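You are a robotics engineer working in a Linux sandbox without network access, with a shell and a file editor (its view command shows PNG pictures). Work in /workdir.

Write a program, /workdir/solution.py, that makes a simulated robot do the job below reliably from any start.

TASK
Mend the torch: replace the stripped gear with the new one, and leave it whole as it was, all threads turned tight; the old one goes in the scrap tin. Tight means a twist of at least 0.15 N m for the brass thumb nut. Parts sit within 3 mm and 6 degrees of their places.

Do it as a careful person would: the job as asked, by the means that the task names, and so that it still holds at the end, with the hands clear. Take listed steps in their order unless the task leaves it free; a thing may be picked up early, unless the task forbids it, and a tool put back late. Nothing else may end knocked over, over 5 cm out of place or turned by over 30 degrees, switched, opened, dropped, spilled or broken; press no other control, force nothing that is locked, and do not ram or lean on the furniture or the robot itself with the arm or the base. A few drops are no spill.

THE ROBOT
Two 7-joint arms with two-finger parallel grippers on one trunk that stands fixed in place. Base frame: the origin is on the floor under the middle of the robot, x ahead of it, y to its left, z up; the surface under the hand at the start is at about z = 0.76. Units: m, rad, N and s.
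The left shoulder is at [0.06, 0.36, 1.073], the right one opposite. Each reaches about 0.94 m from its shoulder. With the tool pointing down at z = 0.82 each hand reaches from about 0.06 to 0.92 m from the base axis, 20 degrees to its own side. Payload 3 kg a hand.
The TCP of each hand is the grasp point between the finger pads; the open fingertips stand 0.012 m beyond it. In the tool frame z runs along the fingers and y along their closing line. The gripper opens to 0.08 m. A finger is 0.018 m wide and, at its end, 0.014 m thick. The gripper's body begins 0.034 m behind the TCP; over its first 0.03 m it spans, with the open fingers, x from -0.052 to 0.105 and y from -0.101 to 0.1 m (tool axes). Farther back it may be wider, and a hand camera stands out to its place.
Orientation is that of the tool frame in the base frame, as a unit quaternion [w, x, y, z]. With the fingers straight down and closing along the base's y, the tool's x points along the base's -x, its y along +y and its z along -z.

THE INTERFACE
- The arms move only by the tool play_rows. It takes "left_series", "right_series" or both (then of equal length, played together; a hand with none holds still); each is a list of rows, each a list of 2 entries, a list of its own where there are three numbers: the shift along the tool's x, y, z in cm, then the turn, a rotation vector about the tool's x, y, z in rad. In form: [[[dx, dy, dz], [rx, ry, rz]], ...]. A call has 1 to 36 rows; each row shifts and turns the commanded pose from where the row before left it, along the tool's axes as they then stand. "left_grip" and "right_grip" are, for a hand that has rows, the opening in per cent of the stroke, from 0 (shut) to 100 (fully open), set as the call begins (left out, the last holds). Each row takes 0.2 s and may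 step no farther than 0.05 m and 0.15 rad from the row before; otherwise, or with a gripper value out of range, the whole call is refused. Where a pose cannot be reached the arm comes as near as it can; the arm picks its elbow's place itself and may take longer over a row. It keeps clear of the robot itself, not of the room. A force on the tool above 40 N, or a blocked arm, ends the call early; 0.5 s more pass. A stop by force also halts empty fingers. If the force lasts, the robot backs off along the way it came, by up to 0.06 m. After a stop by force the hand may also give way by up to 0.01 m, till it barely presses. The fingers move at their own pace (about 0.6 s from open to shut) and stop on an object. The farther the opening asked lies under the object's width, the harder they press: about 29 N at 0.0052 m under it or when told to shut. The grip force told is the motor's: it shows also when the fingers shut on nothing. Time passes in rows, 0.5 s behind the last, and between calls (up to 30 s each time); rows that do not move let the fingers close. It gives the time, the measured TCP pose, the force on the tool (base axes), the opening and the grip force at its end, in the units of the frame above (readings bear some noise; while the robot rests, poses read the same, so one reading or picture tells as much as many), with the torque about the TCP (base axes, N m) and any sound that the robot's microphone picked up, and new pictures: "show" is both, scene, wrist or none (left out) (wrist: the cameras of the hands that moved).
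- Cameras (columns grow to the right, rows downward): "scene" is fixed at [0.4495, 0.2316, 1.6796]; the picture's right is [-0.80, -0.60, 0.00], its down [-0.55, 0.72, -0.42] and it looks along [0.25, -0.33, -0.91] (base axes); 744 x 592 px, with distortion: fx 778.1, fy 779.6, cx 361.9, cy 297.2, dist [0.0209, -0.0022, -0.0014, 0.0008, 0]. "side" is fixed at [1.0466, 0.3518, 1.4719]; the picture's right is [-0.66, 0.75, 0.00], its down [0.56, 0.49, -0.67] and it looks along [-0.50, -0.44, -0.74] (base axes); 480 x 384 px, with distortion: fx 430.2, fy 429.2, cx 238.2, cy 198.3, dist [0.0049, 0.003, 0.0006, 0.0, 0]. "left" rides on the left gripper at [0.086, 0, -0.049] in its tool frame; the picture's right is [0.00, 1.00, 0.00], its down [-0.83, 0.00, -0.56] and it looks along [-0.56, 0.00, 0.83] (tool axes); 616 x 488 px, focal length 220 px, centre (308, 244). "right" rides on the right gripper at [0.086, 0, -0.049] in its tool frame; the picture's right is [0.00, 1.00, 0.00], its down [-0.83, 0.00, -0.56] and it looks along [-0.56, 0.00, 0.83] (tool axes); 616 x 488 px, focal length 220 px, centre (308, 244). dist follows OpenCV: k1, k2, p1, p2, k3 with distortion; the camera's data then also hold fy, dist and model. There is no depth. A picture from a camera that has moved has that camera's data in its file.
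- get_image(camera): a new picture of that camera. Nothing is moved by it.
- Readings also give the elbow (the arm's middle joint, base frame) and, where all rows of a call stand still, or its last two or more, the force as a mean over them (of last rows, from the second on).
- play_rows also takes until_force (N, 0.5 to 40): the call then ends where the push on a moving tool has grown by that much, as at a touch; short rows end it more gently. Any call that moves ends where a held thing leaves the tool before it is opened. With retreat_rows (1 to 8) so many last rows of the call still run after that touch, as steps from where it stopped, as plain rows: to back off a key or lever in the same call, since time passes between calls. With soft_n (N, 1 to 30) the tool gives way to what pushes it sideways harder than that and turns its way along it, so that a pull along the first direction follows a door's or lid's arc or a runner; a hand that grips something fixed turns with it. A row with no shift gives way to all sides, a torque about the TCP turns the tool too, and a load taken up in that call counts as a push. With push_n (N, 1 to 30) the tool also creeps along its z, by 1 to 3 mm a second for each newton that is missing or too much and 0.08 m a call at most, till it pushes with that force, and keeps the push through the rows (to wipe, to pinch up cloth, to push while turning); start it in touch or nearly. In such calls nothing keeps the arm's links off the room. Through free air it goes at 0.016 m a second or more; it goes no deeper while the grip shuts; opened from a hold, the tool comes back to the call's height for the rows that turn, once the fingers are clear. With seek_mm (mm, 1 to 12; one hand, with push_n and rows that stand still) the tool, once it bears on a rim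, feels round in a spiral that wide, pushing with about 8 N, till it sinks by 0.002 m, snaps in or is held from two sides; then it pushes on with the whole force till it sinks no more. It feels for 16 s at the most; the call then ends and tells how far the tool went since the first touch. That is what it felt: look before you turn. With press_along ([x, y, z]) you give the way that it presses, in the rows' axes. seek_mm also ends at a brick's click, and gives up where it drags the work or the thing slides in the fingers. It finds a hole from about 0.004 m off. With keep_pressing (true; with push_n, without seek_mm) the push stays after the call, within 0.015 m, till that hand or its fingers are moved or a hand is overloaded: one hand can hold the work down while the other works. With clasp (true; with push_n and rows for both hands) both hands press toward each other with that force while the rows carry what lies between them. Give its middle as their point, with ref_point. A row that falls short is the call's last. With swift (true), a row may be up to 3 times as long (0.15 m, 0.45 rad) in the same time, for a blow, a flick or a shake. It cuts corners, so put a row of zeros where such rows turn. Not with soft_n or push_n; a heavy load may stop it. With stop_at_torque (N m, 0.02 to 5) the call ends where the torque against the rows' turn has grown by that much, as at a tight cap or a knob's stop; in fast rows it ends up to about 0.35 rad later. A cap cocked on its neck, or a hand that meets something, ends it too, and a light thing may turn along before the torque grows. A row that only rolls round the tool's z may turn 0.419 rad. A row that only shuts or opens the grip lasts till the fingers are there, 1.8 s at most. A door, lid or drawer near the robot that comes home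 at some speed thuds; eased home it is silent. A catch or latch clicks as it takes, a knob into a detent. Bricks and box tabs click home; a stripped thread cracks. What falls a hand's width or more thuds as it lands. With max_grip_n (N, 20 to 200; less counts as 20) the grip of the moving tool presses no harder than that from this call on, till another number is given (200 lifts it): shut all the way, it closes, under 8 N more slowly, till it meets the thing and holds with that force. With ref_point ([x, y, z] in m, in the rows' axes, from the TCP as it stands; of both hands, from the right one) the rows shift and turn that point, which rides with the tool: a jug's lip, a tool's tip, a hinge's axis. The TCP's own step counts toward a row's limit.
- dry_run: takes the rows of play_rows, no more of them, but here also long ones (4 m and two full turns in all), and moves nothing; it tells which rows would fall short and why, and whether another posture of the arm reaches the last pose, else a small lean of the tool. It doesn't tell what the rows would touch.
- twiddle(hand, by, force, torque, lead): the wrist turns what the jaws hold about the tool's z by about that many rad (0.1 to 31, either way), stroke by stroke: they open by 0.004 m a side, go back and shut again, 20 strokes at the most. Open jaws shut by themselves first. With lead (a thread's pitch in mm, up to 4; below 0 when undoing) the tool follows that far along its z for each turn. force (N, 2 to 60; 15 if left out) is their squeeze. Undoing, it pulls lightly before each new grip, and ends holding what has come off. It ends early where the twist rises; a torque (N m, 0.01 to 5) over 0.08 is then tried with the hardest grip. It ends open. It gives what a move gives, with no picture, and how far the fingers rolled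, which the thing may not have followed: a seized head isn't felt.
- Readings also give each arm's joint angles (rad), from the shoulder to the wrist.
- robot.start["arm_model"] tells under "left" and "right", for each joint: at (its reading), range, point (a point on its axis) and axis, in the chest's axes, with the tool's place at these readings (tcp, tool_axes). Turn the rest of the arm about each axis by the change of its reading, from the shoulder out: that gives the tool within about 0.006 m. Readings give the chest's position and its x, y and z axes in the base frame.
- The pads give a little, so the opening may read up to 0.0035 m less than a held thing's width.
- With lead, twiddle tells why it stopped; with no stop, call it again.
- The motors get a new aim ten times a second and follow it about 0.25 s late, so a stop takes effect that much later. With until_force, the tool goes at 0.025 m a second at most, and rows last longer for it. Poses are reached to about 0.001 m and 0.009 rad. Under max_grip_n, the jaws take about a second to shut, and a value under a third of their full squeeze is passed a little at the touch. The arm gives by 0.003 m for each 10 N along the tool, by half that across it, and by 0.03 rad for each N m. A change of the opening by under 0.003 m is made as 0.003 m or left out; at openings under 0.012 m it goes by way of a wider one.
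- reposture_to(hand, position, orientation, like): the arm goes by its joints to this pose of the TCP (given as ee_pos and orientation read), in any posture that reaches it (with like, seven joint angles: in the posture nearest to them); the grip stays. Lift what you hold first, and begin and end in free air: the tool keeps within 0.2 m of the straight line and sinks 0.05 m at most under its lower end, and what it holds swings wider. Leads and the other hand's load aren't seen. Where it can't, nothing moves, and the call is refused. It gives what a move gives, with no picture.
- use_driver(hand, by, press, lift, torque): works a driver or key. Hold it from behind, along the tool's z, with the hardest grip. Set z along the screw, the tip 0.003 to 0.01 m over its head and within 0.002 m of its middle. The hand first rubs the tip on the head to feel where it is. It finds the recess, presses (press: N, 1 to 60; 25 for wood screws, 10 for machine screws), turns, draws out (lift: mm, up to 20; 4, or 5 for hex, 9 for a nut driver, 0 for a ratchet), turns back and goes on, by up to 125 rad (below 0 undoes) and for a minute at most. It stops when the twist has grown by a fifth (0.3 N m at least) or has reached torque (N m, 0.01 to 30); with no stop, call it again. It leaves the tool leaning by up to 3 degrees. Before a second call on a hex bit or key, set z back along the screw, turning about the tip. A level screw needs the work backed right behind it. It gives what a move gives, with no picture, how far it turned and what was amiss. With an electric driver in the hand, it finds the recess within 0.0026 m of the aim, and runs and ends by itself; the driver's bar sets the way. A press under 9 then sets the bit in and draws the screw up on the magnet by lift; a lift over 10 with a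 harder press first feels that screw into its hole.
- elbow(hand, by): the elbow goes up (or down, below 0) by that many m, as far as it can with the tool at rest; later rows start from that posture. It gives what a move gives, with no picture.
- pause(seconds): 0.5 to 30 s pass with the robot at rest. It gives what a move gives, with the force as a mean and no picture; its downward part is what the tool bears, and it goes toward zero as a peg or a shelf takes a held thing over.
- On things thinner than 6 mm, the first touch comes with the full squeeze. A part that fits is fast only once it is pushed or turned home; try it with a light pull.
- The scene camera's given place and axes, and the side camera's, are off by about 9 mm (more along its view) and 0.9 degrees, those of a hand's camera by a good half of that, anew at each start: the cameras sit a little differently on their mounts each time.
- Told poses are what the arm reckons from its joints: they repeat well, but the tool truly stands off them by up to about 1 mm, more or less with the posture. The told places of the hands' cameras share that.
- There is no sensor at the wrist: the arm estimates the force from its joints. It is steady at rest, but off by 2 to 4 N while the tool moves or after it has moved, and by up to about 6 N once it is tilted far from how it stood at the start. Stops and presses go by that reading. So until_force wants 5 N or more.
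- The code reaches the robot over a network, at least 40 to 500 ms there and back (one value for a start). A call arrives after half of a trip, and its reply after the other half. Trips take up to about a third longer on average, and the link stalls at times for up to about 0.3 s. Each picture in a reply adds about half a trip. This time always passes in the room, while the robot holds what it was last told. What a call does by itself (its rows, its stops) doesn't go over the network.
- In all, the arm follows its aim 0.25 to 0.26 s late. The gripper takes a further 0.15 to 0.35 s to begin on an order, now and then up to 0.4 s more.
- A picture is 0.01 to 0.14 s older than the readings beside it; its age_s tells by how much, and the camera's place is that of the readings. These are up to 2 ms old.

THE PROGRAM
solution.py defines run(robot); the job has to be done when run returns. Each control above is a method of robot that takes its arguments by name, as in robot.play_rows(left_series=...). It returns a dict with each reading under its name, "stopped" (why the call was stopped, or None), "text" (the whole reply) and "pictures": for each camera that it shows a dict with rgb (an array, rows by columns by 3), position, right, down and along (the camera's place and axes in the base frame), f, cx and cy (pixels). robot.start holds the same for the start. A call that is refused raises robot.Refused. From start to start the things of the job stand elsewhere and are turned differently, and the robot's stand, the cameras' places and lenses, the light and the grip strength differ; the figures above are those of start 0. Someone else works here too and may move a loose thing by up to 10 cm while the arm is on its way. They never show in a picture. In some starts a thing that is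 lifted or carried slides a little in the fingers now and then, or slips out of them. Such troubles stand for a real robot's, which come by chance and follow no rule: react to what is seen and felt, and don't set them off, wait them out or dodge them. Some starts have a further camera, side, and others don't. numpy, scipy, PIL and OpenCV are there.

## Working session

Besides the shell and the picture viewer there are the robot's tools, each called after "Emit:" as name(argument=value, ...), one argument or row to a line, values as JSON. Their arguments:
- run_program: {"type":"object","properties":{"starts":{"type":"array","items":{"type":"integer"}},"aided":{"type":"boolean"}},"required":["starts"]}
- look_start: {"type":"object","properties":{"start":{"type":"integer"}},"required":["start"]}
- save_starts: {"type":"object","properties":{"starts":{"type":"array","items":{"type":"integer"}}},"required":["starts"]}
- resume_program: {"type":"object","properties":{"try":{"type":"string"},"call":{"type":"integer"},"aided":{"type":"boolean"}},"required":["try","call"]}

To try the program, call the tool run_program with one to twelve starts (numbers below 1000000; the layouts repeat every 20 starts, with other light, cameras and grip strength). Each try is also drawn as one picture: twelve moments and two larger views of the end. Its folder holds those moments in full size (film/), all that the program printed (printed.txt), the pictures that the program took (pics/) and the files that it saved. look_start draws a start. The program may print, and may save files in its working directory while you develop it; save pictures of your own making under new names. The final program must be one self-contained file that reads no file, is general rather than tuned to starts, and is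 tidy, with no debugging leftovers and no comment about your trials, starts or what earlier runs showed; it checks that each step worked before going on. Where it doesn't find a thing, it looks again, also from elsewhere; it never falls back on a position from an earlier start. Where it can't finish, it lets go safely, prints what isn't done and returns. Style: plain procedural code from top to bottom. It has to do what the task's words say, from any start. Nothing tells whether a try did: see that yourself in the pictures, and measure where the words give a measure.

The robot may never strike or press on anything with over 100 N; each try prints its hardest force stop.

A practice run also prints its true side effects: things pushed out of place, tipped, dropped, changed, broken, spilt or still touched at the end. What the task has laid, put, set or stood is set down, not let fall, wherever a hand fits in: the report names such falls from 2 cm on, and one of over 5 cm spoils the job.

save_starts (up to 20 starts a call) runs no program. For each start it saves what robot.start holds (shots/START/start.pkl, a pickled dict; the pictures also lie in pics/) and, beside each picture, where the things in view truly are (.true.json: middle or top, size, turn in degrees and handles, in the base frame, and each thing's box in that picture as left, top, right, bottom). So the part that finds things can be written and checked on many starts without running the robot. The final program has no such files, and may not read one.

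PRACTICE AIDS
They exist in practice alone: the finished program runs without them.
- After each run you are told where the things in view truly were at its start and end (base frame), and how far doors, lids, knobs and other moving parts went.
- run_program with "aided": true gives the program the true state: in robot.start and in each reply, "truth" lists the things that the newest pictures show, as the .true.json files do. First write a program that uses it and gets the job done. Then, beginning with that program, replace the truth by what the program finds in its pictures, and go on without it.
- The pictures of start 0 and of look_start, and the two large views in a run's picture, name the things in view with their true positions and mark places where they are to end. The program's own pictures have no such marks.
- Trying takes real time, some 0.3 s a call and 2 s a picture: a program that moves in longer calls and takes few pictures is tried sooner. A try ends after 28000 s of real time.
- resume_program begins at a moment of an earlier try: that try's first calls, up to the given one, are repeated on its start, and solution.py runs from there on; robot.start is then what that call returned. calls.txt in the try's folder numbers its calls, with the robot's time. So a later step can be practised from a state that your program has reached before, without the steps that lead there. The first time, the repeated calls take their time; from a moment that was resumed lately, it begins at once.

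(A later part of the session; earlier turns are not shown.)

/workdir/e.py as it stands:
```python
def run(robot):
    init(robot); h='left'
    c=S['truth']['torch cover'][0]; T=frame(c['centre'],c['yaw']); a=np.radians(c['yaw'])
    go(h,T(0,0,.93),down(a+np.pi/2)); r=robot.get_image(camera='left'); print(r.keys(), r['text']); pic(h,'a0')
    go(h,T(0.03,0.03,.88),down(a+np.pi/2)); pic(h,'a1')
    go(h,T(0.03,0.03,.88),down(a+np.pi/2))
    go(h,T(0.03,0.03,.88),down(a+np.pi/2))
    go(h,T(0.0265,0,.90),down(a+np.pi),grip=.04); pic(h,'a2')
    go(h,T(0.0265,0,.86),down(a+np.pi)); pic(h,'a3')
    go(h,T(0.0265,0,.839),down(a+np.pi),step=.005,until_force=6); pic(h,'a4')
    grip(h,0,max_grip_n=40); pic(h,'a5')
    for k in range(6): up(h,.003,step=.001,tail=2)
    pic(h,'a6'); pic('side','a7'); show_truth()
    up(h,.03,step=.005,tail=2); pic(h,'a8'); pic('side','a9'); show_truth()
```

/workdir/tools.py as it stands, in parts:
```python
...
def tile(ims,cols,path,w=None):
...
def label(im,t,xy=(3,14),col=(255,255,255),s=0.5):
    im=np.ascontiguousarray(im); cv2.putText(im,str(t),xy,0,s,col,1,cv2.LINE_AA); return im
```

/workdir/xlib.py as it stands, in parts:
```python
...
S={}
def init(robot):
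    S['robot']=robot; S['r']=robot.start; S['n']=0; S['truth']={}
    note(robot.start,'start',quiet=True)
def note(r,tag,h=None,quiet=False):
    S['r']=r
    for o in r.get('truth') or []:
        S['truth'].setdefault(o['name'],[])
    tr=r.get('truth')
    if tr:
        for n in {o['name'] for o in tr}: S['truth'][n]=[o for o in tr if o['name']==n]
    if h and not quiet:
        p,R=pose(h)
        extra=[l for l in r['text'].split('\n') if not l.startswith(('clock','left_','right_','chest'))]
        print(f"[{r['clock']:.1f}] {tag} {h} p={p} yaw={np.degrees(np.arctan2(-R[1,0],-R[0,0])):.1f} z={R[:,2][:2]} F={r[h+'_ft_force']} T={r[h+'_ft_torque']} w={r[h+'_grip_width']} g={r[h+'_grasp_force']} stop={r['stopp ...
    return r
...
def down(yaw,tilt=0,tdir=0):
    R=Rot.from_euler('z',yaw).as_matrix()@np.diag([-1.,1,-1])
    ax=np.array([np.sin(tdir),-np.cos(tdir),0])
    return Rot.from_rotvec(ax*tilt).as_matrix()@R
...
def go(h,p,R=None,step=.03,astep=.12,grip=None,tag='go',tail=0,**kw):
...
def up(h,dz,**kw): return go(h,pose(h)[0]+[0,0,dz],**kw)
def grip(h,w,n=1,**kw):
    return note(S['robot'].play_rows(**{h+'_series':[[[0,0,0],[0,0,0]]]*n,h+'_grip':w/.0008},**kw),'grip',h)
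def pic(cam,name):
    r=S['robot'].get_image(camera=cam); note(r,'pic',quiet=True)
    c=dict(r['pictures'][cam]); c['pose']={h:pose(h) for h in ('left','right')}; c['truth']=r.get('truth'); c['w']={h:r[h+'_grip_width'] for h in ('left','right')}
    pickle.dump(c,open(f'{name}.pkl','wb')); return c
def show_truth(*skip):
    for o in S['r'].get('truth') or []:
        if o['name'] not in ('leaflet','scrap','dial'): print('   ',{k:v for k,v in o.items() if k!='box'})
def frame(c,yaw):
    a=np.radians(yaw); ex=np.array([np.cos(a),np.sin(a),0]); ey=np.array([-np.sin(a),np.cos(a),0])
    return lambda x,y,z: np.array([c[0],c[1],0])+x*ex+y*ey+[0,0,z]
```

Emit:
run_program(
  starts=[14],
  aided=true,
)

```text
start 14: the program crashed; ended at 3 s after 3 calls; force stops 0; side effects: none; picture: runs/002_start14/film.png
truly, at the start (base frame, m): torch body middle [0.775, 0.265, 0.792], turned -91.0 degrees; new gear middle [0.813, 0.1, 0.769], turned -51.0 degrees; torch cover middle [0.775, 0.238, 0.798], turned -91.0 degrees; brass thumb nut middle [0.776, 0.298, 0.818], turned -91.0 degrees; brass thumb nut middle [0.774, 0.159, 0.818], turned -91.0 degrees; torch crank middle [0.775, 0.196, 0.842], turned -91.0 degrees; scrap top [0.878, -0.039, 0.764], turned 10.0 degrees; scrap tin middle [0.878, -0.039, 0.771], turned 10.0 degrees
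truly, at the end (base frame, m): torch body middle [0.775, 0.265, 0.792], turned -91.0 degrees; new gear middle [0.813, 0.1, 0.769], turned -51.0 degrees; torch cover middle [0.775, 0.238, 0.798], turned -91.0 degrees; brass thumb nut middle [0.776, 0.298, 0.818], turned -91.0 degrees; brass thumb nut middle [0.774, 0.159, 0.818], turned -91.0 degrees; torch crank middle [0.775, 0.196, 0.842], turned -91.0 degrees; scrap top [0.878, -0.039, 0.764], turned 10.0 degrees; leaflet middle [0.993, 0.255, 0.905], turned -90.0 degrees; scrap tin middle [0.878, -0.039, 0.771], turned 10.0 degrees; dial middle [1.02, 0.52, 0.808], turned to 0.0 degrees (shut 0.0, open 355.0); kitchen timer middle [1.02, 0.52, 0.777], turned -110.0 degrees; butter dish lid middle [1.16, 0.37, 0.804], turned 100.0 degrees; salt shaker middle [1.14, 0.03, 0.804], turned 90.0 degrees; butter dish middle [1.16, 0.37, 0.768], turned 100.0 degrees
truly, parts that move: dial turns from 0 (shut) to 355 (open) degrees: 0 at the start, 0 to 0 on the way, 0 at the end
[2.9] go left p=[0.7754 0.2368 0.9306] yaw=-1.0 z=[-0.002  0.   ] F=[-2.0, 0.6, 0.8] T=[-0.08, -0.2, -0.09] w=0.0799 g=0.0 stop=None ["left joints allow a turn about the tool's z of: [4.189, -2.094]"]
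dict_keys(['stopped', 'text', 'taken', 'truth', 'pictures']) taken
Traceback (most recent call last):
  File "solution.py", line 63, in run
    go(h,T(0,0,.93),down(a+np.pi/2)); r=robot.get_image(camera='left'); print(r.keys(), r['text']); pic(h,'a0')
                                                                                                    ~~~^^^^^^^^
  File "solution.py", line 52, in pic
    c=dict(r['pictures'][cam]); c['pose']={h:pose(h) for h in ('left','right')}; c['truth']=r.get('truth'); c['w']={h:r[h+'_grip_width'] for h in ('left','right')}
                                             ~~~~^^^
  File "solution.py", line 21, in pose
    r=S['r']; q=r[h+'_orientation']
                ~^^^^^^^^^^^^^^^^^^
KeyError: 'left_orientation'
```

```bash
cd /workdir; python3 - <<'E'
s=open('xlib.py').read()
s=s.replace("r=S['robot'].get_image(camera=cam); note(r,'pic',quiet=True)","keep=S['r']; r=S['robot'].get_image(camera=cam); note(r,'pic',quiet=True); S['r']=keep; S['tr']=r.get('truth')")
s=s.replace("c['w']={h:r[h+'_grip_width']","c['w']={h:keep[h+'_grip_width']")
s=s.replace("for o in S['r'].get('truth') or []:","for o in S.get('tr') or []:")
s=s.replace("print('   ',{k:v for k,v in o.items() if k!='box'})","print('    ',o['name'],o.get('centre'),o.get('size'),'yaw',o.get('yaw'),'tilt',o.get('tilt'),o.get('foot_top_z'))")
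open('xlib.py','w').write(s)
E
sed -i "s/r=robot.get_image(camera='left'); print(r.keys(), r\['text'\]);/print(S['r'].keys());/" e.py; cat xlib.py e.py > solution.py
```

```text
(no output)
```

Emit:
run_program(
  starts=[14],
  aided=true,
)

```text
start 14: the program ran to its end; ended at 29 s after 25 calls; force stops 0; side effects: wt crank is still touched; picture: runs/003_start14/film.png
truly, at the start (base frame, m): torch body middle [0.775, 0.265, 0.792], turned -91.0 degrees; new gear middle [0.813, 0.1, 0.769], turned -51.0 degrees; torch cover middle [0.775, 0.238, 0.798], turned -91.0 degrees; brass thumb nut middle [0.776, 0.298, 0.818], turned -91.0 degrees; brass thumb nut middle [0.774, 0.159, 0.818], turned -91.0 degrees; torch crank middle [0.775, 0.196, 0.842], turned -91.0 degrees; scrap top [0.878, -0.039, 0.764], turned 10.0 degrees; scrap tin middle [0.878, -0.039, 0.771], turned 10.0 degrees
truly, at the end (base frame, m): torch body middle [0.774, 0.258, 0.813], turned -91.0 degrees; new gear middle [0.813, 0.1, 0.769], turned -51.0 degrees; big black gear middle [0.774, 0.21, 0.855], turned -91.0 degrees; torch cover middle [0.774, 0.233, 0.823], turned -91.0 degrees; brass thumb nut middle [0.775, 0.295, 0.832], turned -91.0 degrees; brass thumb nut middle [0.773, 0.158, 0.857], turned -91.0 degrees; torch crank middle [0.775, 0.196, 0.89], turned -91.0 degrees; scrap top [0.878, -0.039, 0.764], turned 10.0 degrees; leaflet middle [0.993, 0.255, 0.905], turned -90.0 degrees; scrap tin middle [0.878, -0.039, 0.771], turned 10.0 degrees; dial middle [1.02, 0.52, 0.808], turned to 0.0 degrees (shut 0.0, open 355.0); kitchen timer middle [1.02, 0.52, 0.777], turned -110.0 degrees; salt shaker middle [1.14, 0.03, 0.804], turned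 90.0 degrees; butter dish lid middle [1.16, 0.37, 0.804], turned 100.0 degrees; butter dish middle [1.16, 0.37, 0.768], turned 100.0 degrees; pepper mill middle [1.12, -0.05, 0.85], turned 90.0 degrees
truly, parts that move: dial turns from 0 (shut) to 355 (open) degrees: 0 at the start, 0 to 0 on the way, 0 at the end
new gear [0.813, 0.1, 0.769] [0.036, 0.036, 0.018] yaw -51.0 tilt 0 [0.76, 0.778]
     big black gear [0.775, 0.212, 0.825] [0.054, 0.054, 0.056] yaw -91.0 tilt 1 [0.796, 0.853]
     torch cover [0.775, 0.238, 0.798] [0.185, 0.072, 0.052] yaw -91.0 tilt 0 [0.772, 0.824]
     brass thumb nut [0.776, 0.298, 0.818] [0.025, 0.024, 0.014] yaw -91.0 tilt 0 [0.811, 0.825]
     brass thumb nut [0.774, 0.159, 0.818] [0.025, 0.024, 0.014] yaw -91.0 tilt 0 [0.811, 0.825]
     torch crank [0.775, 0.197, 0.859] [0.051, 0.02, 0.032] yaw -91.0 tilt 1 [0.843, 0.875]
     scrap tin [0.878, -0.039, 0.771] [0.085, 0.07, 0.022] yaw 10.0 tilt 0 [0.76, 0.782]
     kitchen timer [1.02, 0.52, 0.777] [0.062, 0.062, 0.034] yaw -110.0 tilt 0 [0.76, 0.794]
     salt shaker [1.14, 0.03, 0.804] [0.042, 0.042, 0.088] yaw 90.0 tilt 0 [0.76, 0.848]
     butter dish lid [1.16, 0.37, 0.804] [0.15, 0.086, 0.075] yaw 100.0 tilt 0 [0.766, 0.841]
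     butter dish [1.16, 0.37, 0.768] [0.19, 0.12, 0.016] yaw 100.0 tilt 0 [0.76, 0.776]
     pepper mill [1.12, -0.05, 0.85] [0.056, 0.056, 0.18] yaw 90.0 tilt 0 [0.76, 0.94]
[28.7] go left p=[0.7746 0.2112 0.8857] yaw=89.1 z=[ 0.0028 -0.    ] F=[-0.4, -0.5, -5.2] T=[-0.22, -0.02, -0.03] w=0.0194 g=40.0 stop=None ["left joints allow a turn about the tool's z of: [5.76, -0.524]"]
     torch body [0.774, 0.258, 0.813] [0.239, 0.072, 0.064] yaw -91.0 tilt 10 [0.759, 0.866]
     new gear [0.813, 0.1, 0.769] [0.036, 0.036, 0.018] yaw -51.0 tilt 0 [0.76, 0.778]
     big black gear [0.774, 0.21, 0.855] [0.054, 0.054, 0.056] yaw -91.0 tilt 3 [0.825, 0.885]
     torch cover [0.774, 0.233, 0.823] [0.185, 0.072, 0.052] yaw -91.0 tilt 10 [0.781, 0.865]
     brass thumb nut [0.775, 0.295, 0.832] [0.025, 0.024, 0.014] yaw -91.0 tilt 10 [0.823, 0.841]
     brass thumb nut [0.774, 0.158, 0.857] [0.025, 0.024, 0.014] yaw -91.0 tilt 10 [0.847, 0.866]
     torch crank [0.775, 0.196, 0.89] [0.051, 0.02, 0.032] yaw -91.0 tilt 3 [0.872, 0.907]
     scrap tin [0.878, -0.039, 0.771] [0.085, 0.07, 0.022] yaw 10.0 tilt 0 [0.76, 0.782]
     kitchen timer [1.02, 0.52, 0.777] [0.062, 0.062, 0.034] yaw -110.0 tilt 0 [0.76, 0.794]
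     salt shaker [1.14, 0.03, 0.804] [0.042, 0.042, 0.088] yaw 90.0 tilt 0 [0.76, 0.848]
     butter dish lid [1.16, 0.37, 0.804] [0.15, 0.086, 0.075] yaw 100.0 tilt 0 [0.766, 0.841]
     butter dish [1.16, 0.37, 0.768] [0.19, 0.12, 0.016] yaw 100.0 tilt 0 [0.76, 0.776]
     pepper mill [1.12, -0.05, 0.85] [0.056, 0.056, 0.18] yaw 90.0 tilt 0 [0.76, 0.94]
```

```bash
cd /workdir; ls runs/003_start14 runs/003_start14/pics; grep '^\[' runs/003_start14/printed.txt | cut -c1-230; head -c 1500 runs/003_start14/calls.txt; grep dict_keys runs/003_start14/printed.txt; cat > show.py <<'E'
import sys
from tools import *
d=sorted(glob.glob(f'runs/{sys.argv[1]}*'))[-1]
cols=int(sys.argv[2]); w=int(sys.argv[3])
tile([label(pickle.load(open(f'{d}/{n}.pkl','rb'))['rgb'].copy(),n,col=(0,255,0)) for n in sys.argv[4:]],cols,'v/a.png',w)
E
python3 show.py 003 3 616 a0 a1 a2 a3 a5 a8
```

```text
runs/003_start14:
a0.pkl
a1.pkl
a2.pkl
a3.pkl
a4.pkl
a5.pkl
a6.pkl
a7.pkl
a8.pkl
a9.pkl
calls.txt
film
film.png
pics
printed.txt
solution.py

runs/003_start14/pics:
000_left.json
000_left.png
000_right.json
000_right.png
000_scene.json
000_scene.png
000_side.json
000_side.png
002_left.json
002_left.png
004_left.json
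004_left.png
009_left.json
009_left.png
012_left.json
012_left.png
014_left.json
014_left.png
016_left.json
016_left.png
025_left.json
025_left.png
026_side.json
026_side.png
029_left.json
029_left.png
030_side.json
030_side.png
[2.8] go left p=[0.7748 0.2372 0.9302] yaw=-0.9 z=[-0.006  0.004] F=[-2.0, 1.4, 0.4] T=[-0.27, -0.14, -0.12] w=0.0799 g=0.0 stop=None ["left joints allow a turn about the tool's z of: [4.189, -2.094]"]
[4.3] go left p=[0.8049 0.2073 0.8815] yaw=-1.3 z=[ 0.0039 -0.006 ] F=[-1.4, 0.3, -0.8] T=[-0.01, -0.05, 0.11] w=0.0799 g=0.0 stop=None ["left joints allow a turn about the tool's z of: [4.189, -2.094]"]
[5.3] go left p=[0.8049 0.2082 0.8789] yaw=-0.8 z=[0.004 0.004] F=[-1.1, 0.6, 0.0] T=[0.12, -0.1, 0.11] w=0.0799 g=0.1 stop=None ["left joints allow a turn about the tool's z of: [4.189, -2.094]"]
[6.2] go left p=[0.8037 0.2068 0.8799] yaw=-0.8 z=[0.004 0.004] F=[-1.9, 0.3, -0.5] T=[0.28, -0.12, 0.13] w=0.0799 g=0.0 stop=None ["left joints allow a turn about the tool's z of: [4.189, -2.094]"]
[9.6] go left p=[0.7755 0.2116 0.8995] yaw=88.7 z=[-0.0044 -0.0099] F=[-0.5, 0.8, 2.2] T=[-0.13, 0.11, -0.09] w=0.04 g=0.0 stop=None ["left joints allow a turn about the tool's z of: [5.76, -0.524]"]
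[10.8] go left p=[0.774  0.2122 0.8603] yaw=89.1 z=[-0.0043 -0.0014] F=[-0.6, 0.4, -0.2] T=[0.08, -0.18, -0.08] w=0.04 g=0.0 stop=None ["left joints allow a turn about the tool's z of: [5.76, -0.524]"]
[12.8] go left p=[0.7751 0.2115 0.8387] yaw=89.1 z=[ 0.0028 -0.    ] F=[-1.0, -0.3, 1.1] T=[0.06, -0.08, 0.04] w=0.04 g=0.1 stop=None ["left joints allow a turn about the tool's z of: [5.76, -0.524]"]
[14.7] grip left p=[0.7751 0.2115 0.8387] yaw=89.1 z=[ 0.0028 -0.    ] F=[-1.0, -0.2, 1.0] T=[0.06, -0.09, 0.04] w=0.0194 g=40.5 stop=None ["left joints allow a turn about the tool's z of: [5.76, -0.524]"]
[16.7] go left p=[0.7749 0.2116 0.8416] yaw=89.1 z=[ 0.0028 -0.    ] F=[-0.5, 1.7, 0.4] T=[-0.2, 0.0, 0.03] w=0.0194 g=39.6 stop=None ["left joints allow a turn about the tool's z of: [5.76, -0.524]"]
[18.5] go left p=[0.775  0.2115 0.8446] yaw=89.1 z=[ 0.0028 -0.    ] F=[-1.3, 0.1, -1.0] T=[-0.1, -0.06, -0.1] w=0.0194 g=40.2 stop=None ["left joints allow a turn about the tool's z of: [5.76, -0.524]"]
[20.4] go left p=[0.7751 0.2117 0.8472] yaw=89.1 z=[ 0.0028 -0.    ] F=[-1.7, 0.4, -0.5] T=[-0.12, -0.09, -0.11] w=0.0194 g=40.0 stop=None ["left joints allow a turn about the tool's z of: [5.76, -0.524]"]
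[22.2] go left p=[0.775  0.2115 0.8499] yaw=89.1 z=[ 0.0028 -0.    ] F=[-0.2, 0.3, -1.7] T=[-0.13, 0.02, -0.2] w=0.0194 g=40.0 stop=None ["left joints allow a turn about the tool's z of: [5.76, -0.524]"]
[24.1] go left p=[0.7752 0.2116 0.8529] yaw=89.1 z=[ 0.0028 -0.    ] F=[-1.7, 0.9, 0.6] T=[-0.13, -0.19, -0.22] w=0.0194 g=39.8 stop=None ["left joints allow a turn about the tool's z of: [5.76, -0.524]"]
[25.9] go left p=[0.7747 0.2117 0.8558] yaw=89.1 z=[ 0.0028 -0.    ] F=[-0.4, 0.5, 1.0] T=[-0.14, 0.03, -0.3] w=0.0194 g=40.1 stop=None ["left joints allow a turn about the tool's z of: [5.76, -0.524]"]
[28.7] go left p=[0.7746 0.2112 0.8857] yaw=89.1 z=[ 0.0028 -0.    ] F=[-0.4, -0.5, -5.2] T=[-0.22, -0.02, -0.03] w=0.0194 g=40.0 stop=None ["left joints allow a turn about the tool's z of: [5.76, -0.524]"]
1 2.8 s play_rows
2 3.0 s get_image
3 4.3 s play_rows
4 4.4 s get_image
5 5.3 s play_rows
6 6.2 s play_rows
7 9.6 s play_rows
8 9.7 s get_image
9 10.8 s play_rows
10 11.1 s get_image
11 12.8 s play_rows
12 12.9 s get_image
13 14.7 s play_rows
14 14.8 s get_image
15 16.7 s play_rows
16 18.5 s play_rows
17 20.4 s play_rows
18 22.2 s play_rows
19 24.1 s play_rows
20 25.9 s play_rows
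21 26.0 s get_image
22 26.2 s get_image
23 28.7 s play_rows
24 28.9 s get_image
25 29.1 s get_image
dict_keys(['stopped', 'text', 'clock', 'left_ee_pos', 'left_orientation', 'left_ft_force', 'left_ft_torque', 'left_grip_width', 'left_grasp_force', 'left_joint angles', 'left_elbow', 'right_ee_pos', 'right_orientation', 'right_ft_force', 'right_ft_torque', 'right_grip_width', 'right_grasp_force', 'right_joint angles', 'right_elbow', "left joints allow a turn about the tool's z of", 'chest position', 'chest axes', 'truth', 'pictures'])
```

View /workdir/v/a.png

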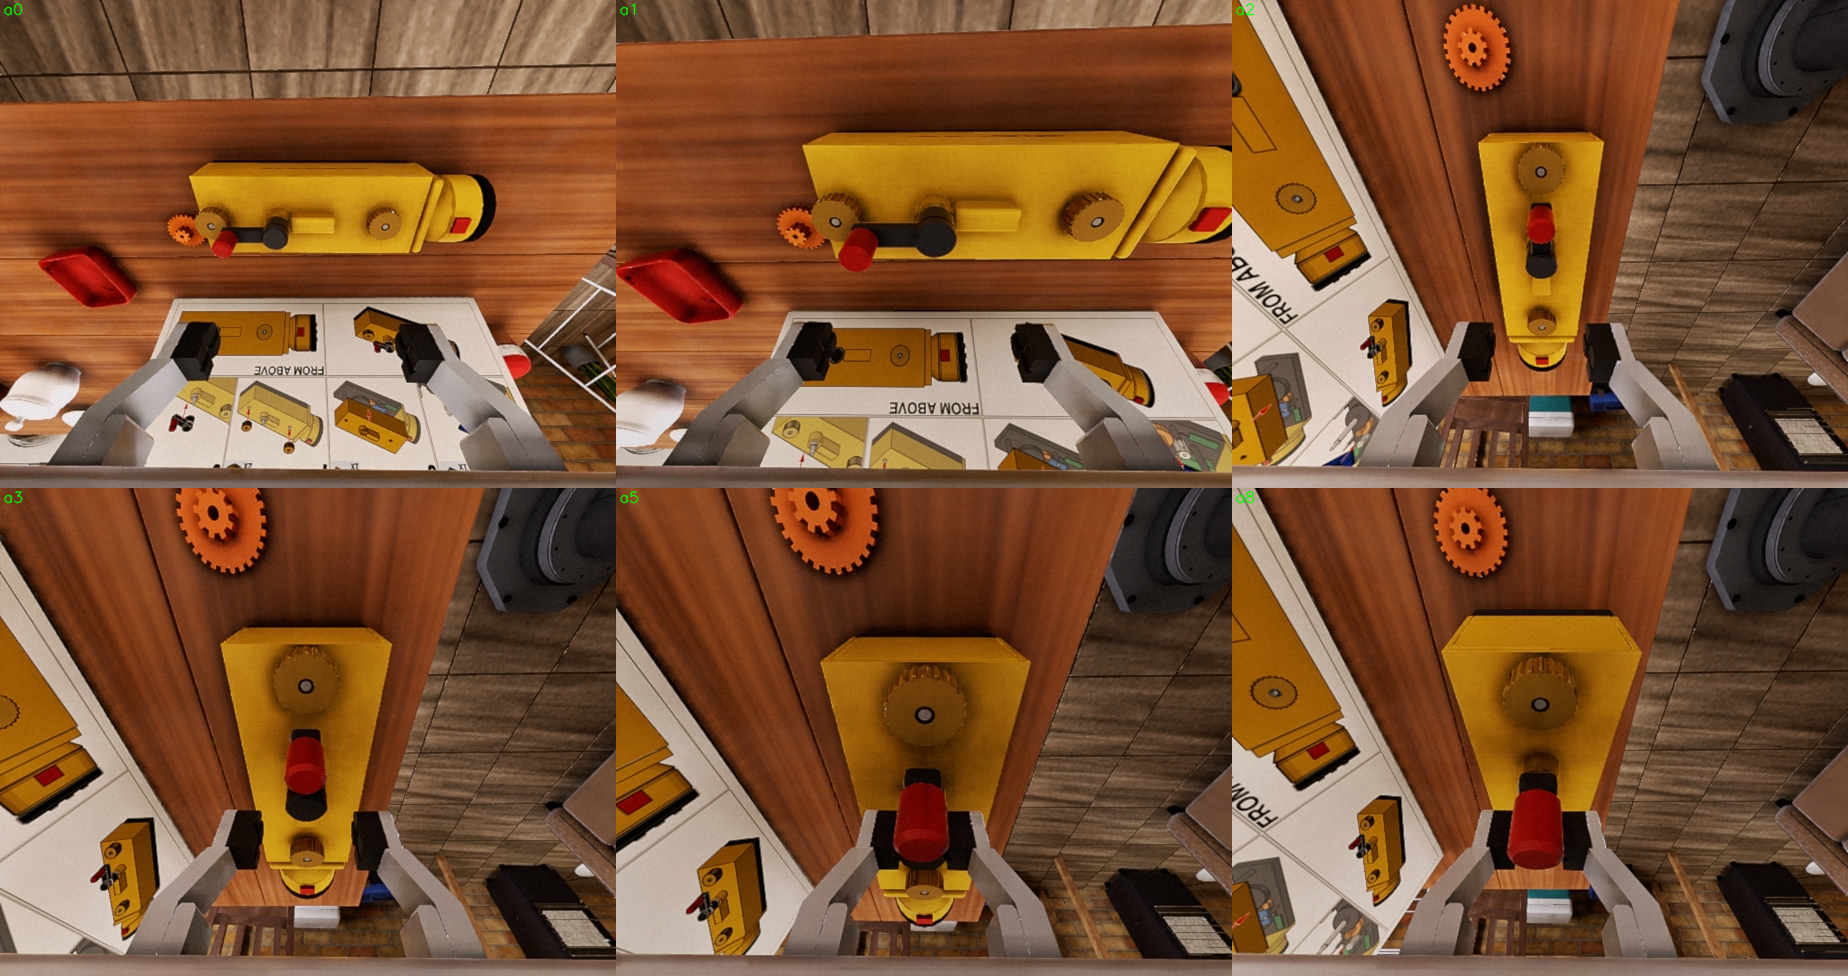

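```bash
cd /workdir; python3 - <<'E'
s=open('xlib.py').read()
s=s.replace("""if not l.startswith(('clock','left_','right_','chest'))]""","""if not l.startswith(('clock','left_','right_','chest','left joints allow','right joints allow'))]""")
s=s.replace("if o['name'] not in ('leaflet','scrap','dial')","if any(k in o['name'] for k in (skip or ('torch','gear','nut','plate','pinion','blue','bridge','white')))")
s=s.replace("def show_truth","""def tw(h,**kw): return note(S['robot'].twiddle(hand=h,**kw),'twiddle',h)
def look(cam,name,*a):
    pic(cam,name); show_truth(*a)
def show_truth""")
open('xlib.py','w').write(s)
E
cat > e.py <<'E'
Z=[[0,0,0],[0,0,0]]
def run(robot):
    init(robot); h='left'
    c=S['truth']['torch cover'][0]; T=frame(c['centre'],c['yaw']); a=np.radians(c['yaw'])
    print(T(0.0265,0,.90))
    go(h,T(0.0265,0,.90),down(a+np.pi),grip=.04)
    for k in range(3): note(robot.play_rows(left_series=[Z]),'zero',h)
    go(h,T(0.0265,0,.841),down(a+np.pi),step=.01)
    grip(h,0,max_grip_n=40)
    go(h,T(0.0265,0,.841),down(a+np.pi/2),astep=.08); look(h,'a0')
    grip(h,.04); up(h,.04)
    go(h,T(-.06,0,.88),down(a+np.pi/2)); look(h,'a1','nut')
    go(h,T(-.06,0,.826),down(a+np.pi/2),step=.01); look(h,'a2','nut')
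    tw(h,by=-3,force=40,lead=-1); look(h,'a3')
    tw(h,by=-20,force=20,lead=-1); look(h,'a4')
    print(S['r']['text'])
E
cat xlib.py e.py > solution.py
```

```text
(no output)
```

Emit:
run_program(
  starts=[14],
  aided=true,
)

```text
start 14: the program ran to its end; ended at 106 s after 18 calls; force stops 0; side effects: none; picture: runs/004_start14/film.png
truly, at the start (base frame, m): torch body middle [0.775, 0.265, 0.792], turned -91.0 degrees; new gear middle [0.813, 0.1, 0.769], turned -51.0 degrees; torch cover middle [0.775, 0.238, 0.798], turned -91.0 degrees; brass thumb nut middle [0.776, 0.298, 0.818], turned -91.0 degrees; brass thumb nut middle [0.774, 0.159, 0.818], turned -91.0 degrees; torch crank middle [0.775, 0.196, 0.842], turned -91.0 degrees; scrap top [0.878, -0.039, 0.764], turned 10.0 degrees; scrap tin middle [0.878, -0.039, 0.771], turned 10.0 degrees
truly, at the end (base frame, m): torch body middle [0.776, 0.265, 0.792], turned -87.0 degrees; new gear middle [0.813, 0.1, 0.769], turned -51.0 degrees; torch cover middle [0.777, 0.238, 0.798], turned -87.0 degrees; brass thumb nut middle [0.774, 0.298, 0.82], turned 147.0 degrees; brass thumb nut middle [0.781, 0.159, 0.818], turned -87.0 degrees; torch crank middle [0.763, 0.211, 0.842], turned -177.0 degrees; scrap top [0.878, -0.039, 0.764], turned 10.0 degrees; leaflet middle [0.993, 0.255, 0.905], turned -90.0 degrees; dial middle [1.02, 0.52, 0.808], turned to 0.0 degrees (shut 0.0, open 355.0); kitchen timer middle [1.02, 0.52, 0.777], turned -110.0 degrees; scrap tin middle [0.878, -0.039, 0.771], turned 10.0 degrees; butter dish lid middle [1.16, 0.37, 0.804], turned 100.0 degrees; butter dish middle [1.16, 0.37, 0.768], turned 100.0 degrees
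truly, parts that move: dial turns from 0 (shut) to 355 (open) degrees: 0 at the start, 0 to 0 on the way, 0 at the end
.777, 0.159, 0.818] [0.025, 0.024, 0.014] yaw -90.0 tilt 0 [0.811, 0.825]
[42.6] twiddle left p=[0.7758 0.2988 0.8264] yaw=50.9 z=[-0.007   0.0055] F=[-2.8, 0.7, 0.7] T=[-0.23, -0.21, 0.08] w=0.0383 g=0.0 stop=None ['fingers rolled: -3.002', 'strokes: 3']
     torch body [0.776, 0.265, 0.792] [0.239, 0.072, 0.064] yaw -89.0 tilt 0 [0.76, 0.824]
     new gear [0.813, 0.1, 0.769] [0.036, 0.036, 0.018] yaw -51.0 tilt 0 [0.76, 0.778]
     big black gear [0.777, 0.212, 0.808] [0.054, 0.054, 0.056] yaw -179.0 tilt 0 [0.78, 0.836]
     torch cover [0.776, 0.238, 0.798] [0.185, 0.072, 0.052] yaw -89.0 tilt 0 [0.772, 0.824]
     brass thumb nut [0.775, 0.297, 0.818] [0.025, 0.024, 0.014] yaw 83.0 tilt 0 [0.811, 0.825]
     brass thumb nut [0.778, 0.158, 0.818] [0.025, 0.024, 0.014] yaw -89.0 tilt 0 [0.811, 0.825]
     torch crank [0.762, 0.211, 0.842] [0.051, 0.02, 0.032] yaw -179.0 tilt 0 [0.826, 0.858]
[105.8] twiddle left p=[0.7738 0.2988 0.8279] yaw=111.4 z=[-0.0089 -0.006 ] F=[-0.8, 1.7, -0.2] T=[0.03, -0.05, -0.18] w=0.0375 g=0.0 stop=None ['fingers rolled: -13.614', 'strokes: 5']
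     torch body [0.776, 0.265, 0.792] [0.239, 0.072, 0.064] yaw -87.0 tilt 0 [0.76, 0.824]
     new gear [0.813, 0.1, 0.769] [0.036, 0.036, 0.018] yaw -51.0 tilt 0 [0.76, 0.778]
     torch cover [0.777, 0.238, 0.798] [0.185, 0.072, 0.052] yaw -87.0 tilt 0 [0.772, 0.824]
     brass thumb nut [0.774, 0.298, 0.82] [0.025, 0.024, 0.014] yaw 147.0 tilt 0 [0.813, 0.827]
     brass thumb nut [0.781, 0.159, 0.818] [0.025, 0.024, 0.014] yaw -87.0 tilt 0 [0.811, 0.825]
     torch crank [0.763, 0.211, 0.842] [0.051, 0.02, 0.032] yaw -177.0 tilt 0 [0.826, 0.858]
clock: 105.8
left_ee_pos: [0.7738, 0.2988, 0.8279]
left_orientation: [0.005, 0.826, -0.563, -0.002]
left_ft_force: [-0.8, 1.7, -0.2]
left_mean force: [-0.88, 1.64, -0.19]
left_ft_torque: [0.03, -0.05, -0.18]
left_grip_width: 0.0375
left_grasp_force: 0.0
left_joint angles: [0.307, 0.846, -0.283, 1.464, 0.286, 0.878, 1.874]
left_elbow: [0.3429, 0.2939, 1.223]
right_ee_pos: [0.5912, -0.1274, 1.0813]
right_orientation: [0.0, -0.001, 1.0, 0.0]
right_ft_force: [0.0, 1.3, 0.2]
right_mean force: [0.03, 1.29, 0.17]
right_ft_torque: [-0.18, 0.03, -0.03]
right_grip_width: 0.0799
right_grasp_force: 0.0
right_joint angles: [0.328, 0.089, 0.087, 1.93, -0.009, 1.122, 0.417]
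right_elbow: [0.1622, -0.3179, 1.3799]
chest position: [-0.0002, -0.0001, 1.073]
chest axes: [[1.0, 0.0, 0.0], [0.0, 1.0, 0.0], [0.0, 0.0, 1.0]]
fingers rolled: -13.614
strokes: 5
```

```bash
cd /workdir; d=$(ls -d runs/* | tail -1); cut -c1-420 $d/printed.txt | head -42; python3 show.py $(basename $d) 3 616 a0 a2 a4
```

```text
[0.7745 0.2115 0.9   ]
[3.3] go left p=[0.7746 0.211  0.9013] yaw=89.2 z=[0.0028 0.0028] F=[-1.4, 0.6, -0.1] T=[-0.23, 0.0, -0.19] w=0.04 g=0.0 stop=None []
[4.1] zero left p=[0.7744 0.2112 0.9008] yaw=89.0 z=[0.0029 0.0028] F=[-0.1, 1.6, 0.4] T=[-0.3, 0.09, -0.17] w=0.04 g=0.0 stop=None []
[4.9] zero left p=[0.7744 0.2112 0.9009] yaw=89.0 z=[0.0029 0.0028] F=[0.0, 1.5, 0.4] T=[-0.29, 0.09, -0.18] w=0.04 g=0.1 stop=None []
[5.8] zero left p=[0.7744 0.2112 0.9008] yaw=89.0 z=[0.0029 0.0028] F=[-0.1, 1.5, 0.4] T=[-0.3, 0.09, -0.17] w=0.04 g=0.0 stop=None []
[7.6] go left p=[0.7748 0.2108 0.8406] yaw=88.9 z=[-0.0043 -0.0014] F=[0.1, 0.6, 0.5] T=[-0.01, 0.14, 0.11] w=0.04 g=0.1 stop=None []
[9.2] grip left p=[0.7749 0.2107 0.8407] yaw=88.9 z=[-0.0029 -0.0028] F=[0.2, 1.0, 0.4] T=[-0.04, 0.16, 0.14] w=0.0192 g=40.3 stop=None []
[13.9] go left p=[0.775  0.2117 0.8407] yaw=-0.8 z=[ 0.002 -0.004] F=[-2.0, 1.3, -0.7] T=[-0.03, -0.09, 0.01] w=0.0192 g=39.9 stop=None []
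     torch body [0.777, 0.265, 0.792] [0.239, 0.072, 0.064] yaw -90.0 tilt 0 [0.76, 0.824]
     new gear [0.813, 0.1, 0.769] [0.036, 0.036, 0.018] yaw -51.0 tilt 0 [0.76, 0.778]
     torch cover [0.777, 0.238, 0.798] [0.185, 0.072, 0.052] yaw -90.0 tilt 0 [0.772, 0.824]
     brass thumb nut [0.777, 0.298, 0.818] [0.025, 0.024, 0.014] yaw -90.0 tilt 0 [0.811, 0.825]
     brass thumb nut [0.777, 0.159, 0.818] [0.025, 0.024, 0.014] yaw -90.0 tilt 0 [0.811, 0.825]
     torch crank [0.761, 0.211, 0.842] [0.051, 0.02, 0.032] yaw 179.0 tilt 0 [0.826, 0.858]
[15.3] grip left p=[0.7748 0.2115 0.8408] yaw=-0.9 z=[ 0.004 -0.002] F=[-0.7, -0.1, -0.8] T=[-0.05, -0.04, 0.03] w=0.0402 g=0.1 stop=None []
[16.4] go left p=[0.7747 0.2111 0.8807] yaw=-0.8 z=[ 0.002 -0.002] F=[-0.7, -0.4, 0.2] T=[0.0, -0.04, -0.12] w=0.0402 g=0.1 stop=None []
[17.6] go left p=[0.7767 0.2974 0.8803] yaw=-0.9 z=[ 0.004 -0.004] F=[-1.2, -0.2, 0.7] T=[-0.04, -0.17, -0.14] w=0.0402 g=0.1 stop=None []
     brass thumb nut [0.777, 0.298, 0.818] [0.025, 0.024, 0.014] yaw -90.0 tilt 0 [0.811, 0.825]
     brass thumb nut [0.777, 0.159, 0.818] [0.025, 0.024, 0.014] yaw -90.0 tilt 0 [0.811, 0.825]
[19.7] go left p=[0.7761 0.2989 0.8261] yaw=-0.9 z=[-0.0059  0.008 ] F=[-1.1, 0.5, 0.3] T=[0.01, 0.02, 0.01] w=0.0402 g=0.0 stop=None []
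     brass thumb nut [0.777, 0.298, 0.818] [0.025, 0.024, 0.014] yaw -90.0 tilt 0 [0.811, 0.825]
     brass thumb nut [0.777, 0.159, 0.818] [0.025, 0.024, 0.014] yaw -90.0 tilt 0 [0.811, 0.825]
[42.6] twiddle left p=[0.7758 0.2988 0.8264] yaw=50.9 z=[-0.007   0.0055] F=[-2.8, 0.7, 0.7] T=[-0.23, -0.21, 0.08] w=0.0383 g=0.0 stop=None ['fingers rolled: -3.002', 'strokes: 3']
     torch body [0.776, 0.265, 0.792] [0.239, 0.072, 0.064] yaw -89.0 tilt 0 [0.76, 0.824]
     new gear [0.813, 0.1, 0.769] [0.036, 0.036, 0.018] yaw -51.0 tilt 0 [0.76, 0.778]
     big black gear [0.777, 0.212, 0.808] [0.054, 0.054, 0.056] yaw -179.0 tilt 0 [0.78, 0.836]
     torch cover [0.776, 0.238, 0.798] [0.185, 0.072, 0.052] yaw -89.0 tilt 0 [0.772, 0.824]
     brass thumb nut [0.775, 0.297, 0.818] [0.025, 0.024, 0.014] yaw 83.0 tilt 0 [0.811, 0.825]
     brass thumb nut [0.778, 0.158, 0.818] [0.025, 0.024, 0.014] yaw -89.0 tilt 0 [0.811, 0.825]
     torch crank [0.762, 0.211, 0.842] [0.051, 0.02, 0.032] yaw -179.0 tilt 0 [0.826, 0.858]
[105.8] twiddle left p=[0.7738 0.2988 0.8279] yaw=111.4 z=[-0.0089 -0.006 ] F=[-0.8, 1.7, -0.2] T=[0.03, -0.05, -0.18] w=0.0375 g=0.0 stop=None ['fingers rolled: -13.614', 'strokes: 5']
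     torch body [0.776, 0.265, 0.792] [0.239, 0.072, 0.064] yaw -87.0 tilt 0 [0.76, 0.824]
     new gear [0.813, 0.1, 0.769] [0.036, 0.036, 0.018] yaw -51.0 tilt 0 [0.76, 0.778]
     torch cover [0.777, 0.238, 0.798] [0.185, 0.072, 0.052] yaw -87.0 tilt 0 [0.772, 0.824]
     brass thumb nut [0.774, 0.298, 0.82] [0.025, 0.024, 0.014] yaw 147.0 tilt 0 [0.813, 0.827]
     brass thumb nut [0.781, 0.159, 0.818] [0.025, 0.024, 0.014] yaw -87.0 tilt 0 [0.811, 0.825]
     torch crank [0.763, 0.211, 0.842] [0.051, 0.02, 0.032] yaw -177.0 tilt 0 [0.826, 0.858]
clock: 105.8
left_ee_pos: [0.7738, 0.2988, 0.8279]
left_orientation: [0.005, 0.826, -0.563, -0.002]
left_ft_force: [-0.8, 1.7, -0.2]
left_mean force: [-0.88, 1.64, -0.19]
```

View /workdir/v/a.png

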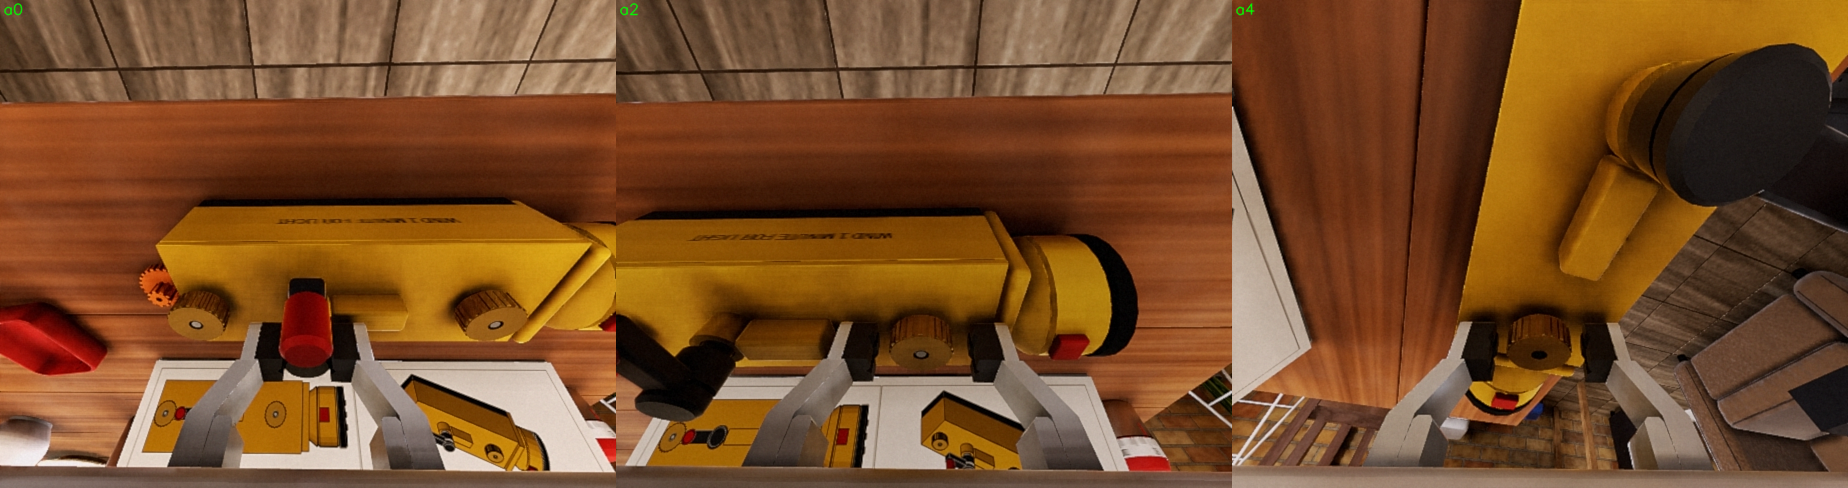

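```bash
cd /workdir; cat > e.py <<'E'
Z=[[0,0,0],[0,0,0]]
def run(robot):
    init(robot); h='left'
    for k in range(6):
        r=tw(h,by=-20,force=20,lead=-.8); look(h,f'a{k}','nut','body')
        if r['left_grasp_force']>3: break
    up(h,.03); look(h,'b0','nut','body')
E
cat xlib.py e.py > solution.py
```

```text
(no output)
```

Emit:
resume_program(
  try="004_start14",
  call=18,
  aided=true,
)

```text
start 14: the program ran to its end; ended at 216 s after 6 calls; force stops 0; side effects: wt nut0 is still touched; picture: runs/005_start14/film.png
truly, at the start (base frame, m): torch body middle [0.775, 0.265, 0.792], turned -91.0 degrees; new gear middle [0.813, 0.1, 0.769], turned -51.0 degrees; torch cover middle [0.775, 0.238, 0.798], turned -91.0 degrees; brass thumb nut middle [0.776, 0.298, 0.818], turned -91.0 degrees; brass thumb nut middle [0.774, 0.159, 0.818], turned -91.0 degrees; torch crank middle [0.775, 0.196, 0.842], turned -91.0 degrees; scrap top [0.878, -0.039, 0.764], turned 10.0 degrees; scrap tin middle [0.878, -0.039, 0.771], turned 10.0 degrees
truly, at the end (base frame, m): torch body middle [0.775, 0.268, 0.792], turned -84.0 degrees; new gear middle [0.813, 0.1, 0.769], turned -51.0 degrees; torch cover middle [0.778, 0.241, 0.798], turned -84.0 degrees; brass thumb nut middle [0.771, 0.3, 0.859], turned -33.0 degrees; brass thumb nut middle [0.786, 0.162, 0.818], turned -84.0 degrees; torch crank middle [0.765, 0.213, 0.842], turned -174.0 degrees; scrap top [0.878, -0.039, 0.764], turned 10.0 degrees; leaflet middle [0.993, 0.255, 0.905], turned -90.0 degrees; dial middle [1.02, 0.52, 0.808], turned to 0.0 degrees (shut 0.0, open 355.0); kitchen timer middle [1.02, 0.52, 0.777], turned -110.0 degrees; scrap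 tin middle [0.878, -0.039, 0.771], turned 10.0 degrees; butter dish lid middle [1.16, 0.37, 0.804], turned 100.0 degrees; butter dish middle [1.16, 0.37, 0.768], turned 100.0 degrees
truly, parts that move: dial turns from 0 (shut) to 355 (open) degrees: 0 at the start, 0 to 0 on the way, 0 at the end
[182.3] twiddle left p=[0.7722 0.3002 0.8304] yaw=111.5 z=[ 0.0049 -0.0106] F=[-0.8, 0.4, -0.5] T=[0.2, -0.07, -0.03] w=0.0375 g=0.0 stop=None ['fingers rolled: -15.708', 'strokes: 6']
     torch body [0.775, 0.268, 0.792] [0.239, 0.072, 0.064] yaw -85.0 tilt 0 [0.76, 0.824]
     brass thumb nut [0.772, 0.3, 0.823] [0.025, 0.024, 0.014] yaw -33.0 tilt 0 [0.816, 0.83]
     brass thumb nut [0.784, 0.161, 0.818] [0.025, 0.024, 0.014] yaw -85.0 tilt 0 [0.811, 0.825]
[214.8] twiddle left p=[0.7715 0.3012 0.8369] yaw=111.4 z=[ 0.0049 -0.0106] F=[-1.2, 1.0, -0.4] T=[0.04, -0.12, -0.13] w=0.0235 g=17.8 stop=it has come off its thread and is still held ['fingers rolled: -6.283', 'strokes: 3', 'stopped: it has come off its thread and is still held']
     torch body [0.775, 0.268, 0.792] [0.239, 0.072, 0.064] yaw -84.0 tilt 0 [0.76, 0.824]
     brass thumb nut [0.772, 0.3, 0.829] [0.025, 0.024, 0.014] yaw -33.0 tilt 1 [0.822, 0.837]
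     brass thumb nut [0.786, 0.162, 0.818] [0.025, 0.024, 0.014] yaw -84.0 tilt 0 [0.811, 0.825]
[216.0] go left p=[0.7713 0.3007 0.8673] yaw=111.4 z=[ 0.0049 -0.0106] F=[-1.3, 2.3, -0.9] T=[-0.26, -0.18, -0.05] w=0.0232 g=34.9 stop=None []
     torch body [0.775, 0.268, 0.792] [0.239, 0.072, 0.064] yaw -84.0 tilt 0 [0.76, 0.824]
     brass thumb nut [0.771, 0.3, 0.859] [0.025, 0.024, 0.014] yaw -33.0 tilt 1 [0.852, 0.867]
     brass thumb nut [0.786, 0.162, 0.818] [0.025, 0.024, 0.014] yaw -84.0 tilt 0 [0.811, 0.825]
```

```bash
cd /workdir; d=$(ls -d runs/* | tail -1); cut -c1-420 $d/printed.txt | head -42; python3 show.py $(basename $d) 3 616 a0 b0
```

```text
[182.3] twiddle left p=[0.7722 0.3002 0.8304] yaw=111.5 z=[ 0.0049 -0.0106] F=[-0.8, 0.4, -0.5] T=[0.2, -0.07, -0.03] w=0.0375 g=0.0 stop=None ['fingers rolled: -15.708', 'strokes: 6']
     torch body [0.775, 0.268, 0.792] [0.239, 0.072, 0.064] yaw -85.0 tilt 0 [0.76, 0.824]
     brass thumb nut [0.772, 0.3, 0.823] [0.025, 0.024, 0.014] yaw -33.0 tilt 0 [0.816, 0.83]
     brass thumb nut [0.784, 0.161, 0.818] [0.025, 0.024, 0.014] yaw -85.0 tilt 0 [0.811, 0.825]
[214.8] twiddle left p=[0.7715 0.3012 0.8369] yaw=111.4 z=[ 0.0049 -0.0106] F=[-1.2, 1.0, -0.4] T=[0.04, -0.12, -0.13] w=0.0235 g=17.8 stop=it has come off its thread and is still held ['fingers rolled: -6.283', 'strokes: 3', 'stopped: it has come off its thread and is still held']
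     torch body [0.775, 0.268, 0.792] [0.239, 0.072, 0.064] yaw -84.0 tilt 0 [0.76, 0.824]
     brass thumb nut [0.772, 0.3, 0.829] [0.025, 0.024, 0.014] yaw -33.0 tilt 1 [0.822, 0.837]
     brass thumb nut [0.786, 0.162, 0.818] [0.025, 0.024, 0.014] yaw -84.0 tilt 0 [0.811, 0.825]
[216.0] go left p=[0.7713 0.3007 0.8673] yaw=111.4 z=[ 0.0049 -0.0106] F=[-1.3, 2.3, -0.9] T=[-0.26, -0.18, -0.05] w=0.0232 g=34.9 stop=None []
     torch body [0.775, 0.268, 0.792] [0.239, 0.072, 0.064] yaw -84.0 tilt 0 [0.76, 0.824]
     brass thumb nut [0.771, 0.3, 0.859] [0.025, 0.024, 0.014] yaw -33.0 tilt 1 [0.852, 0.867]
     brass thumb nut [0.786, 0.162, 0.818] [0.025, 0.024, 0.014] yaw -84.0 tilt 0 [0.811, 0.825]
```

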